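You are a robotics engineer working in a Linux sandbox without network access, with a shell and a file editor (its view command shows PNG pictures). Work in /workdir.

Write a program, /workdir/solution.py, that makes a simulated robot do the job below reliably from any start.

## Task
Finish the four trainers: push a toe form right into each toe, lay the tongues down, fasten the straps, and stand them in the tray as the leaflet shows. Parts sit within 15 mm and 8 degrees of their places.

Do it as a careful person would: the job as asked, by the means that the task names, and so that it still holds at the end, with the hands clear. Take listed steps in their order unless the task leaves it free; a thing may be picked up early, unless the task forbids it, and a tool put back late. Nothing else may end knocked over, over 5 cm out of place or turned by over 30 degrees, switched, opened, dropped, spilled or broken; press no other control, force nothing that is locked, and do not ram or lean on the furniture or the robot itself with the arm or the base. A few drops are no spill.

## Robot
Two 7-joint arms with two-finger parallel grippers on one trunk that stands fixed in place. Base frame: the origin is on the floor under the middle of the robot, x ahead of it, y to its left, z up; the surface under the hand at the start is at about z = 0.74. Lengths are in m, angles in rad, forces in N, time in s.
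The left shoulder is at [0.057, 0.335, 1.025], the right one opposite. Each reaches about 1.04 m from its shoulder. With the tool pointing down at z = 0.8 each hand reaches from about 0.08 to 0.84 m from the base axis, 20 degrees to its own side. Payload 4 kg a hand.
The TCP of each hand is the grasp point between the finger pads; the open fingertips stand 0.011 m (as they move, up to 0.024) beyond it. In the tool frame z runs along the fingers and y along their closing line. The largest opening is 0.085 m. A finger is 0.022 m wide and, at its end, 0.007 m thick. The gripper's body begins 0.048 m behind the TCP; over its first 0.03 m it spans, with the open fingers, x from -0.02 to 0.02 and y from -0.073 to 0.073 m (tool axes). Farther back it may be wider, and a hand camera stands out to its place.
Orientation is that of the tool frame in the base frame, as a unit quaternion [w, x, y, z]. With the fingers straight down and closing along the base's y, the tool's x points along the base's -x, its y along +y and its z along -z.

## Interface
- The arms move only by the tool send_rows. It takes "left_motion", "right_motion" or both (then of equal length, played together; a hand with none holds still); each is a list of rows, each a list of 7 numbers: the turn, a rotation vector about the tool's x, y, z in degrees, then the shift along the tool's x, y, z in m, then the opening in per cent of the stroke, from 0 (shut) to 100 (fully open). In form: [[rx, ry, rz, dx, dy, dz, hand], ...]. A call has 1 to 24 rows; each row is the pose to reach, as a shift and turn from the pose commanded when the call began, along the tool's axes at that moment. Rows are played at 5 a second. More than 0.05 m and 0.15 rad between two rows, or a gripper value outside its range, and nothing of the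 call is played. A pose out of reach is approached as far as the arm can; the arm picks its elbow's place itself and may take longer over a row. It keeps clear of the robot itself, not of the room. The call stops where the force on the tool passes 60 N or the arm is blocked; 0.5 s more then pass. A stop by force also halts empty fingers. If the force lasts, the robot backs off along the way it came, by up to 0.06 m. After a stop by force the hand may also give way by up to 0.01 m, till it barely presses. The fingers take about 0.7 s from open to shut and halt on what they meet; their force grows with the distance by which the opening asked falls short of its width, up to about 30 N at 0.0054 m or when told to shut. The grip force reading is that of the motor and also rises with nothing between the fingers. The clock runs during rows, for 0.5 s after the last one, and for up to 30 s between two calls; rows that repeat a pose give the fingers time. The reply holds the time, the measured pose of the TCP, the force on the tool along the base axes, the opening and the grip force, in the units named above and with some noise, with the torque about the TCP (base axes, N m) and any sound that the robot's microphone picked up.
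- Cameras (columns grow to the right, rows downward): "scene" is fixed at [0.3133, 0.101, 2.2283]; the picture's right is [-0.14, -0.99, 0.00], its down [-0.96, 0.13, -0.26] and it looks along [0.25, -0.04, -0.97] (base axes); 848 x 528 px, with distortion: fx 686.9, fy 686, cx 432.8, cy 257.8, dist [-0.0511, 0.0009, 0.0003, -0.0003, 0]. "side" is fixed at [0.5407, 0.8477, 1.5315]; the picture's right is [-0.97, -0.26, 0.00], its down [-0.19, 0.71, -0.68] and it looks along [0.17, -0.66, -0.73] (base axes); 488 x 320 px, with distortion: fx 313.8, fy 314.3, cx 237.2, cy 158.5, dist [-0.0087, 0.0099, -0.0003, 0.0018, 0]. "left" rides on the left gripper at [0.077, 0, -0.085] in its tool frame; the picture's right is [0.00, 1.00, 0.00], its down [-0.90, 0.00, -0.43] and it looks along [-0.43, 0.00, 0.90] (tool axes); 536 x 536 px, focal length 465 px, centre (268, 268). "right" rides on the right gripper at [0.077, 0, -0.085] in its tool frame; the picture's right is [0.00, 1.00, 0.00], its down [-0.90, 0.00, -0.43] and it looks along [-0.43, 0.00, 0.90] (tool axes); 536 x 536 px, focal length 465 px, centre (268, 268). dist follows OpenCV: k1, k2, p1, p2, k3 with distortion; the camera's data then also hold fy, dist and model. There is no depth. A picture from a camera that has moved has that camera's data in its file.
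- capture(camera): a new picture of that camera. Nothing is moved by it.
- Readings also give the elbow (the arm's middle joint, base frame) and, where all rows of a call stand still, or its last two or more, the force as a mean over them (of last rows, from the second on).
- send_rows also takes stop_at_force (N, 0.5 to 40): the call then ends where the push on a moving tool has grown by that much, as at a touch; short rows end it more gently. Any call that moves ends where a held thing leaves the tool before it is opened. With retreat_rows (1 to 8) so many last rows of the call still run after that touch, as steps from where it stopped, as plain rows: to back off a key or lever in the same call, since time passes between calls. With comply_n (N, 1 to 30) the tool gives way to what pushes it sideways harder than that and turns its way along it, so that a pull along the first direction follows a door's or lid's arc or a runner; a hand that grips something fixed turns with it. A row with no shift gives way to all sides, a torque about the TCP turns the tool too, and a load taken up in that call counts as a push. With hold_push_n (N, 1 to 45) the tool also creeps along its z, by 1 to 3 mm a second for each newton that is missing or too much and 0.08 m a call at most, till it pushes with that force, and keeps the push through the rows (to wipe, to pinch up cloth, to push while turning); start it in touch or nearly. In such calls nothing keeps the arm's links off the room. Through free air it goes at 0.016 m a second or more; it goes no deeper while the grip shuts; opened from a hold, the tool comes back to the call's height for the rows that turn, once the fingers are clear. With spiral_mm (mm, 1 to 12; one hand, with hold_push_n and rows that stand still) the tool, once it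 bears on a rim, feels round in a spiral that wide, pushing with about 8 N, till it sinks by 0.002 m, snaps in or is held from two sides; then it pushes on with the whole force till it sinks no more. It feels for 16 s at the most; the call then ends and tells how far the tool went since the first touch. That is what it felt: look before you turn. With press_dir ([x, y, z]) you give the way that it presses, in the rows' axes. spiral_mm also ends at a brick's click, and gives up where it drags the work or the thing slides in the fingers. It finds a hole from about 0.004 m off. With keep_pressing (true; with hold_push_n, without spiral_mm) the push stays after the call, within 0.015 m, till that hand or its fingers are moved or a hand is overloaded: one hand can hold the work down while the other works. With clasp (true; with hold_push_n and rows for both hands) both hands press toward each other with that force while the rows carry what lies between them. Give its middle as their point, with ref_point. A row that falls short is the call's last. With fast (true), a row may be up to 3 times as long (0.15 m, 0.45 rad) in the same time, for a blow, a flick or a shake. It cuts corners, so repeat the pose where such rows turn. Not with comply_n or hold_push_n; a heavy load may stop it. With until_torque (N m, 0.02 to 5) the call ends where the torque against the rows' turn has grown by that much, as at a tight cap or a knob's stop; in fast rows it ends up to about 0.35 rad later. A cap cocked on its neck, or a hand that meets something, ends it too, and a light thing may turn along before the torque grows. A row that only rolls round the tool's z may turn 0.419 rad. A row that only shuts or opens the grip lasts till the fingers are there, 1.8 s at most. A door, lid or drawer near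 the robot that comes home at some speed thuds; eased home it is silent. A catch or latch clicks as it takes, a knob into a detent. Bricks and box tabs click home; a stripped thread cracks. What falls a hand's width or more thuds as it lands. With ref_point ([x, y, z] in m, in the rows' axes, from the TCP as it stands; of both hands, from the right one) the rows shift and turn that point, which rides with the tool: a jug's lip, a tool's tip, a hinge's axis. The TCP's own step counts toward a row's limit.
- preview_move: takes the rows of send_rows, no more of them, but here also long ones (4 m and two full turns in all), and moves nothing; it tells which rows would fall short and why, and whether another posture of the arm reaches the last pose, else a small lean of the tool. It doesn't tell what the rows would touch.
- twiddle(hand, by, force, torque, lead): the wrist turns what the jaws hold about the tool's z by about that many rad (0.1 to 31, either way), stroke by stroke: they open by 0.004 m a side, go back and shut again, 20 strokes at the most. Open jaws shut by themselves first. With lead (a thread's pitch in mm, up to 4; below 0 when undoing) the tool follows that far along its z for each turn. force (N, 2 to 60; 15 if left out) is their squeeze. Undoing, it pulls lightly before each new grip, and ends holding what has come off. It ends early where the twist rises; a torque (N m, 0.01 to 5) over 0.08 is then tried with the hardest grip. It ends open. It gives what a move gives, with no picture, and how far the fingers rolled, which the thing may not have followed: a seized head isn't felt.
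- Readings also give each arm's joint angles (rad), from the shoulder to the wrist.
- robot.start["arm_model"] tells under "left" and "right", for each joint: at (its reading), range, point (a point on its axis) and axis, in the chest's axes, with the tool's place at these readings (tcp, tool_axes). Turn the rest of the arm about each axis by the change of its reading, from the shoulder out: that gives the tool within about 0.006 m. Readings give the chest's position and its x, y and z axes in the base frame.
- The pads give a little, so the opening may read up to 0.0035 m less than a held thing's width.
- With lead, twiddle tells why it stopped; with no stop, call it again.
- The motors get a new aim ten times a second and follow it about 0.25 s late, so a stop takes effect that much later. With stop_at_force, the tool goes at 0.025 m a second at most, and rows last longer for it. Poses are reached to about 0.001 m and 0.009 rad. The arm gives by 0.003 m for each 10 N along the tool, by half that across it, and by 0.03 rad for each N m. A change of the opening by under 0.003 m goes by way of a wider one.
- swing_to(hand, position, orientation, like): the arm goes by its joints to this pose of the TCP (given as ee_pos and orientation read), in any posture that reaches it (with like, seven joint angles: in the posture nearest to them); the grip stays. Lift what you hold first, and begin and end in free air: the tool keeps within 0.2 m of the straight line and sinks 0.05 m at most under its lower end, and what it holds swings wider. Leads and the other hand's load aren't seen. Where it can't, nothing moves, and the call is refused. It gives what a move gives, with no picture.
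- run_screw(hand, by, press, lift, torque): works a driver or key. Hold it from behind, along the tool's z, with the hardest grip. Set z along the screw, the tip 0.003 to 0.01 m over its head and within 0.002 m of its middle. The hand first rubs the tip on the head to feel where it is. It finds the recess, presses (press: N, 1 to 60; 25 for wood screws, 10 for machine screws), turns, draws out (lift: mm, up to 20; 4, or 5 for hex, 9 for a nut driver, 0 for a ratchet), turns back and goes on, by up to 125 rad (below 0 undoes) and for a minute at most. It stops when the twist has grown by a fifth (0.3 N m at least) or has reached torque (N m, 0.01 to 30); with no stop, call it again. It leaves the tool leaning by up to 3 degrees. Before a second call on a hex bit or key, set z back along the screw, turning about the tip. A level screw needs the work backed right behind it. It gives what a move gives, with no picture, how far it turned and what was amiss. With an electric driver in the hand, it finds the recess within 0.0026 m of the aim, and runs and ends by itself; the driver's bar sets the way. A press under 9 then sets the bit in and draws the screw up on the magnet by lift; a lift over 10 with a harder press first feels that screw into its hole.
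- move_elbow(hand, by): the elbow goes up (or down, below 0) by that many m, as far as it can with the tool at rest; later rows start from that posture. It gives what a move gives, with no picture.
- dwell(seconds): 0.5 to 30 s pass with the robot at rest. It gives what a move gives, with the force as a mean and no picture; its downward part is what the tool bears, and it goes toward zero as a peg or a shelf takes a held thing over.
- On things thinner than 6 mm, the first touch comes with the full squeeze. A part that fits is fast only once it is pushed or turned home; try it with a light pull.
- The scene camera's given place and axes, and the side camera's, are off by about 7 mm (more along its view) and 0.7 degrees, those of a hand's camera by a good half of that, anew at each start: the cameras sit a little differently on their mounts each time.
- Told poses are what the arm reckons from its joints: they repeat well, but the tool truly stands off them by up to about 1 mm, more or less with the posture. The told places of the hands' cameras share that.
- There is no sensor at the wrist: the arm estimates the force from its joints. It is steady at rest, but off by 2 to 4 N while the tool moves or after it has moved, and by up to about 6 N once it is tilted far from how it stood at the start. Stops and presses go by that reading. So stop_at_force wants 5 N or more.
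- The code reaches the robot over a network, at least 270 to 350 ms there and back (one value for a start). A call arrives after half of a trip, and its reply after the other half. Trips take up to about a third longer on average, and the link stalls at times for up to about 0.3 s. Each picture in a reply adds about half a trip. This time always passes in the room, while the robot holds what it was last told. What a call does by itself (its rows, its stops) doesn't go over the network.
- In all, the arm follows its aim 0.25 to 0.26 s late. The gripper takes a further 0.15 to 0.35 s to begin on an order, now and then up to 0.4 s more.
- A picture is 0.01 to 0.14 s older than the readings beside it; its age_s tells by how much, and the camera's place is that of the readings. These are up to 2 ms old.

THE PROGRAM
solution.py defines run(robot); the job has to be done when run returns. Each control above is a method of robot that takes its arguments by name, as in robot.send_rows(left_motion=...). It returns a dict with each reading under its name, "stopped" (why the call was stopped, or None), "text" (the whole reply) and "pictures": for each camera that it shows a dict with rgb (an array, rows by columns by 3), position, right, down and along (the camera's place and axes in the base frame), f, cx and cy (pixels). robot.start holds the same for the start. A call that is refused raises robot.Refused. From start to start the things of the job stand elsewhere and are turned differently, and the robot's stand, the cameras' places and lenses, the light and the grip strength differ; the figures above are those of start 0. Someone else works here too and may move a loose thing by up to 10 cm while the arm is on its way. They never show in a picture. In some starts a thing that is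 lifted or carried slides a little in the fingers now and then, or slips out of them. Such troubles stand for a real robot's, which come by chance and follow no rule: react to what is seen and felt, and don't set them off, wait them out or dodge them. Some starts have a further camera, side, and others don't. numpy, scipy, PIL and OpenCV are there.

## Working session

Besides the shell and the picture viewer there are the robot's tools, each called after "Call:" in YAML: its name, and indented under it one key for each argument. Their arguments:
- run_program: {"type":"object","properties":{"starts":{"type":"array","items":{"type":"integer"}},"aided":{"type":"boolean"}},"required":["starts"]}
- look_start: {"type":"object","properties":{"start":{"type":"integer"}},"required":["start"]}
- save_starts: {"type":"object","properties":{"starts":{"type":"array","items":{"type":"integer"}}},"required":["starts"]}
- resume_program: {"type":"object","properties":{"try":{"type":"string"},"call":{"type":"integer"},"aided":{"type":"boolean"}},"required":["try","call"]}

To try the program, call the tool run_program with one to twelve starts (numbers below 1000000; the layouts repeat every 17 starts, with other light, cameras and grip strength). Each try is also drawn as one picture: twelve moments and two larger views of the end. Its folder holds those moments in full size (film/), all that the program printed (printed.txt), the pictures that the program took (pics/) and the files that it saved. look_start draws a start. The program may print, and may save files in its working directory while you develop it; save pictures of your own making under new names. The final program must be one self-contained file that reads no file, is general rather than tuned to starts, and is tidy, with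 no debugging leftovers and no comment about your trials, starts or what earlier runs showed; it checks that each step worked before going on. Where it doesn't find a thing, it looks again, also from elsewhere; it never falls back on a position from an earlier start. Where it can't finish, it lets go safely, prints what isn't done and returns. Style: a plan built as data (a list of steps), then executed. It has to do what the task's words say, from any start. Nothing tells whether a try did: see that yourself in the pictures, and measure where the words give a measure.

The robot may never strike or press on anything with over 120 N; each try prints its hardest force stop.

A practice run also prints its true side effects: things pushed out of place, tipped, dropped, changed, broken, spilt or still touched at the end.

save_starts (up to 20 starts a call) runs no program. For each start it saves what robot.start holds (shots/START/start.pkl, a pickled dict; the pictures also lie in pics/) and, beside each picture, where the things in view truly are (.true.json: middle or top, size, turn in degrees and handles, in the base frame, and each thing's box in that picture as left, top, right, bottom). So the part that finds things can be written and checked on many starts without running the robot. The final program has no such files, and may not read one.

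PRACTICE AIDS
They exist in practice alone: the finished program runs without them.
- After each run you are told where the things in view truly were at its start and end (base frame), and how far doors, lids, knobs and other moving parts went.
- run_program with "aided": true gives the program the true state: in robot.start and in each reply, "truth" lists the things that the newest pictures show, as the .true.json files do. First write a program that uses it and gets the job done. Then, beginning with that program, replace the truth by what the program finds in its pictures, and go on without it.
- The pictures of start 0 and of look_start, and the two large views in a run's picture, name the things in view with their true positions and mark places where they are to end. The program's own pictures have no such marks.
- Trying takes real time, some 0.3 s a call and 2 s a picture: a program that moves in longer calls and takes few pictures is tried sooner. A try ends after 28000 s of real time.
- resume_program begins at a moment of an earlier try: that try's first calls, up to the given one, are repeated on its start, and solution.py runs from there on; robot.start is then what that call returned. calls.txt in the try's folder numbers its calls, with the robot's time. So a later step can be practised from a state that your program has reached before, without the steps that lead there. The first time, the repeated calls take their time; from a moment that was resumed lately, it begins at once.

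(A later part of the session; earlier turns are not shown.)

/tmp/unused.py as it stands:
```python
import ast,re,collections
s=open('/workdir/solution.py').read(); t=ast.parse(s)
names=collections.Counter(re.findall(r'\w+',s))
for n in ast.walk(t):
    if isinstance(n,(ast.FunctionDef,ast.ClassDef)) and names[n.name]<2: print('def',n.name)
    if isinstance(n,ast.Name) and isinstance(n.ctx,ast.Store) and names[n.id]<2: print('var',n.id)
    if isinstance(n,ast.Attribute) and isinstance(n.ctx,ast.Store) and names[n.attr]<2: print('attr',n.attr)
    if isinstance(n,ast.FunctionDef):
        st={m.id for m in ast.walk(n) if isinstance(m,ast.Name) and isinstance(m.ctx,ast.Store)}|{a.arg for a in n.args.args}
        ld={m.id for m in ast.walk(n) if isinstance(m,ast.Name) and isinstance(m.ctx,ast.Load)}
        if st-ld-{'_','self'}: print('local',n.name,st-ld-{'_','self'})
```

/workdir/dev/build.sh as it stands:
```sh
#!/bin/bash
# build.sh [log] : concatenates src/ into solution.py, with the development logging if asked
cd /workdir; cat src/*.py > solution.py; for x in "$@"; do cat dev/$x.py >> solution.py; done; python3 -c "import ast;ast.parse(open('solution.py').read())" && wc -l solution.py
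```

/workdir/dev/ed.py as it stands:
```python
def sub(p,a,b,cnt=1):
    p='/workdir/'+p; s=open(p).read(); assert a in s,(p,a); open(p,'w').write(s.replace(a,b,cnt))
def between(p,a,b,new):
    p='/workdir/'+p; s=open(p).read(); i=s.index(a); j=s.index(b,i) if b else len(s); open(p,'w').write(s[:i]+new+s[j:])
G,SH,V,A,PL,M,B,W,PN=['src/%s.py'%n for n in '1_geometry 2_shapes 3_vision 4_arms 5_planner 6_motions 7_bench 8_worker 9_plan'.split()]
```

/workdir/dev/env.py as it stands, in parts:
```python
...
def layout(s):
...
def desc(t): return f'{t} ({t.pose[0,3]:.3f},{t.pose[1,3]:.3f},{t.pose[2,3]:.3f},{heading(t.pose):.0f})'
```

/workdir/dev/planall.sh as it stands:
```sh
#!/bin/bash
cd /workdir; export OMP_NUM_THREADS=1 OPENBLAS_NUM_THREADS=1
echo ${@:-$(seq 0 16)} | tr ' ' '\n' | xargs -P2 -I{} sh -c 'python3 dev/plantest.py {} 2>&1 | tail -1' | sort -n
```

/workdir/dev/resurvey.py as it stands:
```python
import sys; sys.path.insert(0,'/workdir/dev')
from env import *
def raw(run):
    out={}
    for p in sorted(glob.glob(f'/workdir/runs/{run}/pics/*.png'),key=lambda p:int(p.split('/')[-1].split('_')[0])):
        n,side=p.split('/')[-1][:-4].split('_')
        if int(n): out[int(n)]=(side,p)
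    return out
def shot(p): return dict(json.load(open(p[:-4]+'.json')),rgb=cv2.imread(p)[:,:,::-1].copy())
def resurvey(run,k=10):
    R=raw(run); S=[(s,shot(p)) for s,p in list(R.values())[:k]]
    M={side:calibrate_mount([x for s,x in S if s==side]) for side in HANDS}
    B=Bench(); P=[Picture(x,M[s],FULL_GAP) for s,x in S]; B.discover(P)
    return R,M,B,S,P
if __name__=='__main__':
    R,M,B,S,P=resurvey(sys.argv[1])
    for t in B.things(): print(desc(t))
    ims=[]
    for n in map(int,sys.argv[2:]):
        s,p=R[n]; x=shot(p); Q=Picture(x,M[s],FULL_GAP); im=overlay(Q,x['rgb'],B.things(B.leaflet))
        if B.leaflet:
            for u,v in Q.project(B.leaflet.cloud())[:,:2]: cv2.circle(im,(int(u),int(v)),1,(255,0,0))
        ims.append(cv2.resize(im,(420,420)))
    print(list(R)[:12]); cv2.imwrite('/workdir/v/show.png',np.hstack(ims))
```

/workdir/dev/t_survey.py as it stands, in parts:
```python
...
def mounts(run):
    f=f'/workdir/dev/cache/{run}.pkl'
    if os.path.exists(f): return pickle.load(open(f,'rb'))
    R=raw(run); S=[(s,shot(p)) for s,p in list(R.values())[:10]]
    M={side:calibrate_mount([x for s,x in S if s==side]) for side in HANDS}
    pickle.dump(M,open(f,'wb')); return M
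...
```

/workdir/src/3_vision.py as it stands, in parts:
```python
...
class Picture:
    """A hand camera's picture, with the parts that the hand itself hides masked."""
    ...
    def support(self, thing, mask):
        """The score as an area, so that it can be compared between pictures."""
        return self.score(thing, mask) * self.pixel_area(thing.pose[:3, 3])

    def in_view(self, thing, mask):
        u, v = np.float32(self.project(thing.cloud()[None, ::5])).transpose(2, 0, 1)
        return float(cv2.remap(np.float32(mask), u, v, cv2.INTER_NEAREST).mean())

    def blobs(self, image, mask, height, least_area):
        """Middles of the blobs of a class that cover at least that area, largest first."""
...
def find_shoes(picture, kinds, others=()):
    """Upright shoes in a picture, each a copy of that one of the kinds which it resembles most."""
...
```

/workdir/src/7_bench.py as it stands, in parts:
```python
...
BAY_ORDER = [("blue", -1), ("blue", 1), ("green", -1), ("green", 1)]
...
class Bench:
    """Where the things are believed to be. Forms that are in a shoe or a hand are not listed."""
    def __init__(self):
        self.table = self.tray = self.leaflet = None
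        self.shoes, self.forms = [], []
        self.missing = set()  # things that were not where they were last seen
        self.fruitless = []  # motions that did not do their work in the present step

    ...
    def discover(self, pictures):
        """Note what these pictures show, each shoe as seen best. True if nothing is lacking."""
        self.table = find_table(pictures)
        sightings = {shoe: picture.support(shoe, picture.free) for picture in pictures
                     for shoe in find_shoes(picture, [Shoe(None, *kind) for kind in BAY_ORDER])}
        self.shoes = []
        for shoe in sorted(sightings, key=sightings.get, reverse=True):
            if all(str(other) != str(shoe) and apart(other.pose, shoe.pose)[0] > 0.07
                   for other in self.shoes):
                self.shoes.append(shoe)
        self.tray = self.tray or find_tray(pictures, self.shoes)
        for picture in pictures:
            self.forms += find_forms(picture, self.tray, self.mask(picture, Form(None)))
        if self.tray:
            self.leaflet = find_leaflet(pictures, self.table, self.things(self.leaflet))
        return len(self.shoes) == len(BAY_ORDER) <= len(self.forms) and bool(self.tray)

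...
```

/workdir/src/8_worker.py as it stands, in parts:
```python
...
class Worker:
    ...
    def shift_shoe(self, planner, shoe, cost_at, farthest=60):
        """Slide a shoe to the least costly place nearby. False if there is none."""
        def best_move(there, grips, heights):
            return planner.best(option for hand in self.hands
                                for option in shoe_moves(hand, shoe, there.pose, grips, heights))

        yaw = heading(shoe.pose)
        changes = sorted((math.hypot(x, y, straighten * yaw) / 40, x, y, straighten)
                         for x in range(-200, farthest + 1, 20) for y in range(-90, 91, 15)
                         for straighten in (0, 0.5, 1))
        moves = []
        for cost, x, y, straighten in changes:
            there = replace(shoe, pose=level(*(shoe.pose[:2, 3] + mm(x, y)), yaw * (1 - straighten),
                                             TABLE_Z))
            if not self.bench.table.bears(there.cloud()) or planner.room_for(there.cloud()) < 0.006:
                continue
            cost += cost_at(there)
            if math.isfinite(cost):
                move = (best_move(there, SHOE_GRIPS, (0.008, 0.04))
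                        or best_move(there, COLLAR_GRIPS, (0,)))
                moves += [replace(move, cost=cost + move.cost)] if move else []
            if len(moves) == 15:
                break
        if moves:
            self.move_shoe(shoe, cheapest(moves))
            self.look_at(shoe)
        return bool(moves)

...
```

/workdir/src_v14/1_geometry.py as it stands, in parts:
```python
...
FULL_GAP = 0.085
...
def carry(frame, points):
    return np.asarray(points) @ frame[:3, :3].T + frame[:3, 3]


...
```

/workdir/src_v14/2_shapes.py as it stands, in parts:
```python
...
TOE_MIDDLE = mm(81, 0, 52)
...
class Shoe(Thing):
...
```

View /workdir/v/a.png

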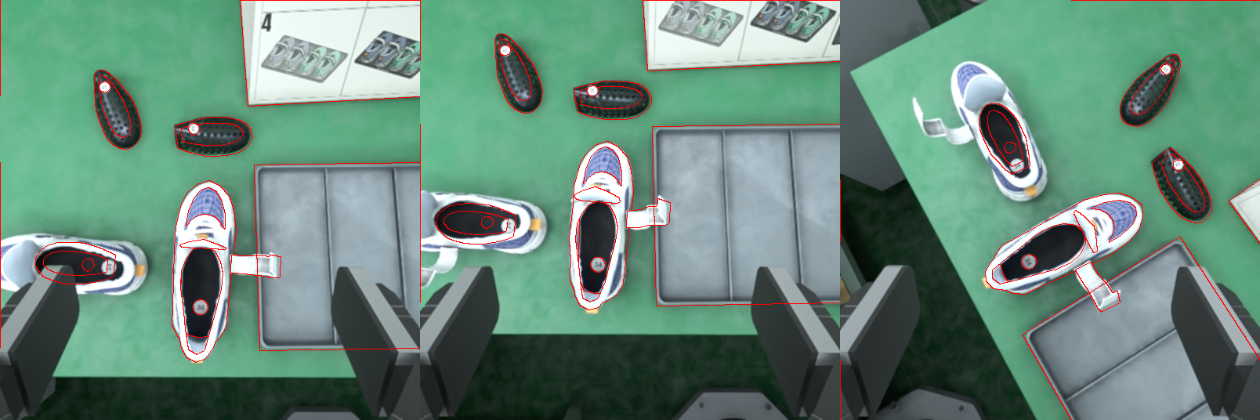

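```bash
cd /workdir/dev && python3 - <<'E'
from ed import *
sub(B,'''        self.shoes = []
        for shoe in sorted(sightings''','''        self.shoes, self.forms = [], []
        for shoe in sorted(sightings''')
sub(W,'for x in range(-200, farthest + 1, 20)','for x in range(-280, farthest + 1, 20)')
E
cat > t163.py <<'E'
from t_survey import *
for run in ('045_start163','040_start163','048_start146','035_start129'):
    R=raw(run); S=[(s,shot(p)) for s,p in list(R.values())[:16]]; M=mounts(run); print(list(R)[:18])
    _,shoes,forms,tray,table=layout(163%17); B=Bench(); P=[Picture(x,M[s],FULL_GAP) for s,x in S]
    t=[s for s in shoes if 'blue right' in str(s)][0]
    for i,p in enumerate(P):
        if p.in_view(t,p.free)>0.5:
            area=max([a for a in np.arange(1,30)*1e-4 if any(math.dist(b[:2],carry(t.pose,TOE_MIDDLE)[:2])<0.03 for b in p.blobs(p.classes['blue'],p.free,TOE_MIDDLE[2],a))],default=0)
            print(' ',i,round(p.in_view(t,p.free),2),round(p.support(t,p.free),4),'toe',round(area*1e4),[desc(s) for s in find_shoes(p,[Shoe(None,*k) for k in BAY_ORDER]) if s.side==1 and s.colour=='blue'])
E
python3 t163.py
```

```text
[5, 7, 10, 12, 16, 20, 22, 25, 28, 31, 35, 38, 40, 43, 47, 49, 52, 54]
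  1 0.64 0.008 toe 0 []
  2 0.73 0.0105 toe 0 []
  3 1.0 0.0134 toe 7 []
  11 0.67 0.0176 toe 17 ['blue right trainer (0.694,0.564,0.740,86)']
  12 1.0 0.018 toe 14 ['blue right trainer (0.695,0.564,0.740,86)']
[5, 7, 10, 12, 16, 20, 22, 25, 28, 31, 35, 38, 40, 43, 47, 49, 52, 54]
  1 0.64 0.0079 toe 0 []
  2 0.73 0.0104 toe 0 []
  3 1.0 0.0133 toe 7 []
  11 0.67 0.0175 toe 17 ['blue right trainer (0.694,0.564,0.740,86)']
  12 1.0 0.018 toe 14 ['blue right trainer (0.695,0.563,0.740,86)']
[6, 8, 11, 13, 17, 21, 23, 25, 28, 32, 35, 39, 43, 56, 58, 63, 77, 79]
  1 0.69 0.0102 toe 1 []
  2 0.77 0.0109 toe 0 []
  3 1.0 0.014 toe 9 ['blue right trainer (0.695,0.567,0.740,86)']
  11 1.0 0.019 toe 16 ['blue right trainer (0.695,0.566,0.740,86)']
  12 0.84 0.0168 toe 5 []
  13 1.0 -0.0072 toe 0 ['blue right trainer (0.675,0.553,0.740,43)']
[5, 7, 10, 13, 16, 20, 22, 25, 28, 31, 34, 38, 42, 55, 58, 63, 68, 71]
  1 0.75 0.0114 toe 1 []
  2 0.74 0.0109 toe 0 []
  3 1.0 0.0144 toe 8 ['blue right trainer (0.693,0.566,0.740,86)']
  11 1.0 0.02 toe 15 ['blue right trainer (0.694,0.565,0.740,86)']
  12 0.79 0.0158 toe 0 []
  13 1.0 -0.0076 toe 0 ['blue right trainer (0.673,0.551,0.740,43)']
```

```bash
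cd /workdir && dev/build.sh && awk 'length>100' solution.py; python3 /tmp/unused.py; rm -rf src_v15; cp -r src src_v15; time dev/planall.sh 2>&1 | cut -c1-200 | tail -40
```

```text
2448 solution.py
0 Il8.3[15r h185] | Nr0.4(-15,-22,+5) Nr1.0(54,+39,+33) Dr21.7[g0.8 17r h57] Dl9.1[g0.0 20r h41] Ir7.8[23r h198] | Dl12.4[g0.2 21r h57] Il6.8[17r h198] | Nr0.3(0,-29,+9) Dr7.0[g0.2 9r h57] Ir6.0[18r h
1 Ml1.5[73,40,h8] Dl12.9[g1.2 17r h73] Il6.8[21r h150] | Ir6.3[19r h203] | Nr0.6(-18,-17,+5) Nr0.8(0,+9,+29) Nr7.4(-15,+17,-15) Ir6.4[17r h187] | Nl2.7(30,-26,-13) Dl8.1[g0.8 9r h57] Il7.8[16r h198] |
2 Ir6.4[18r h203] | Dl10.9[g0.4 20r h73] Il7.6[24r h198] | Nr3.6(-40,+65,-36) Ir5.8[17r h203] | Nl1.0(-42,+34,-21) Dl18.6[g0.4 12r h57] Dl9.1[g0.0 20r h41] Il6.6[16r h196] | 24s
3 Dl22.3[g1.2 18r h57] Dl10.5[g0.0 28r h41] Il7.1[20r h173] | Dr16.8[g1.2 21r h73] Ir9.1[23r h182] | Nl0.5(30,-24,-17) Il5.6[17r h187] | Nr0.5(-18,-17,+6) Ir7.1[17r h201] | 20s
4 Dl14.9[g1.7 21r h105] Il6.7[21r h138] | Nr0.8(-30,-26,+14) Dr9.4[g0.4 15r h57] Ir7.3[20r h182] | Nr1.4(0,-15,+26) Dr25.1[g2.2 19r h57] Dr10.3[g0.4 20r h41] Ir7.3[16r h198] | Nl2.1(-30,+26,-13) Dl23.
5 Nr0.4(-30,-26,+14) Dr9.3[g0.4 11r h57] Ir6.1[17r h150] | Il6.3[18r h203] | Nr0.7(0,-59,+38) Dr17.1[g2.0 20r h137] Ir7.6[16r h198] | Nl0.6(18,-17,-6) Nl0.4(0,-28,-10) Dl8.7[g0.9 11r h57] Il7.3[16r h1
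6 Ml1.5[73,25,h8] Nl2.0(-42,+35,-21) Dl22.7[g1.2 18r h73] Dl10.9[g0.0 20r h41] Il9.7[21r h182] | Ir8.7[16r h185] | Nr3.5(-54,-37,+35) Ir6.3[17r h203] | Nl0.6(18,-17,-5) Nl1.2(0,-29,-9) Dl9.3[g1.2 9r h
7 Ir6.8[18r h201] | Dl16.4[g1.7 18r h121] Il7.9[20r h198] | Nr0.7(18,+13,+12) Dr22.0[g0.8 18r h57] Dl9.0[g0.0 20r h41] Ir9.1[16r h214] | Nl2.9(-42,+35,-20) Dl20.8[g1.2 16r h57] Dl10.6[g0.0 22r h41] Il
8 Dl20.4[g0.4 18r h57] Dl11.5[g0.0 26r h41] Il6.2[22r h138] | Ir5.5[16r h203] | Nl1.9(46,-63,-23) Il6.5[17r h187] | Nr1.3(-18,-17,+6) Nr6.8(0,-24,-66) Ir10.3[17r h201] | 16s
9 Dl17.7[g0.9 23r h73] Il6.5[24r h150] | Nr0.4(54,+39,+33) Dl17.5[g1.8 19r h57] Ir8.3[21r h185] | Nl0.3(30,-27,-10) Il7.1[17r h201] | Nr0.7(42,+36,+18) Dr21.3[g0.4 18r h57] Dl8.5[g0.0 20r h41] Ir6.3[1
10 Ml2.1[73,25,h8] Dl21.7[g0.8 19r h73] Dl10.8[g0.0 26r h41] Il6.2[20r h138] | Dr22.4[g0.8 18r h73] Dl10.7[g0.0 24r h41] Ir8.2[23r h198] | Nr0.6(-30,-27,+10) Dr8.8[g0.8 11r h57] Ir6.6[16r h198] | Nl0.
11 Nr0.4(42,+29,+27) Dr19.7[g0.4 12r h57] Dl9.2[g0.0 20r h41] Ir6.8[19r h172] | Dl12.0[g2.0 12r h57] Il7.8[19r h182] | Nr0.6(30,-27,-11) Ir5.6[18r h203] | Nl0.7(42,-35,-20) Il5.9[17r h187] | 26s
12 Mr6.5[8,60,h0] Nr0.6(42,-33,-23) Ir6.3[16r h201] | Dl16.3[g0.4 24r h73] Il7.3[21r h166] | Nr0.4(30,-28,-9) Dr10.2[g0.2 19r h73] Ir6.5[19r h198] | Nl1.2(30,-27,-11) Il6.9[17r h203] | 28s
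13 Dl21.1[g0.4 19r h73] Dl10.9[g0.0 28r h41] Il8.8[22r h182] | Dr21.7[g0.8 15r h73] Dl13.7[g0.2 24r h41] Ir8.4[24r h182] | Nr3.4(-22,-31,+28) Dr16.9[g1.8 20r h153] Ir7.4[15r h198] | Nl2.7(-42,+35,-21)
14 Dl16.7[g2.4 16r h57] Il7.5[22r h182] | Mr2.8[73,30,h8] Nr0.4(-18,-16,+6) Ir5.0[17r h203] | Nl1.8(30,+9,+28) Dl22.2[g0.8 23r h121] Dl9.3[g0.0 24r h41] Il6.1[17r h198] | Nr3.8(54,+46,+22) Dr21.4[g0.8
15 Mr3.8[73,30,h8] Ir5.5[17r h187] | Dl16.0[g0.9 24r h89] Il7.9[17r h143] | Dl21.3[g0.8 22r h57] Dr9.6[g0.0 22r h41] Il8.9[17r h229] | Ir5.2[17r h203] | 26s
16 Nl1.0(18,-4,-17) Il6.9[16r h187] | Nr2.0(-30,-21,+20) Ir7.5[18r h201] | Nr7.5(-46,-6,+67) Dr22.0[g0.8 21r h57] Dl9.6[g0.0 24r h41] Ir8.3[17r h198] | Nl0.5(-42,+31,-25) Dl19.7[g0.8 11r h57] Dl9.7[g0
real	4m6.831s
user	7m54.954s
sys	0m1.671s
```

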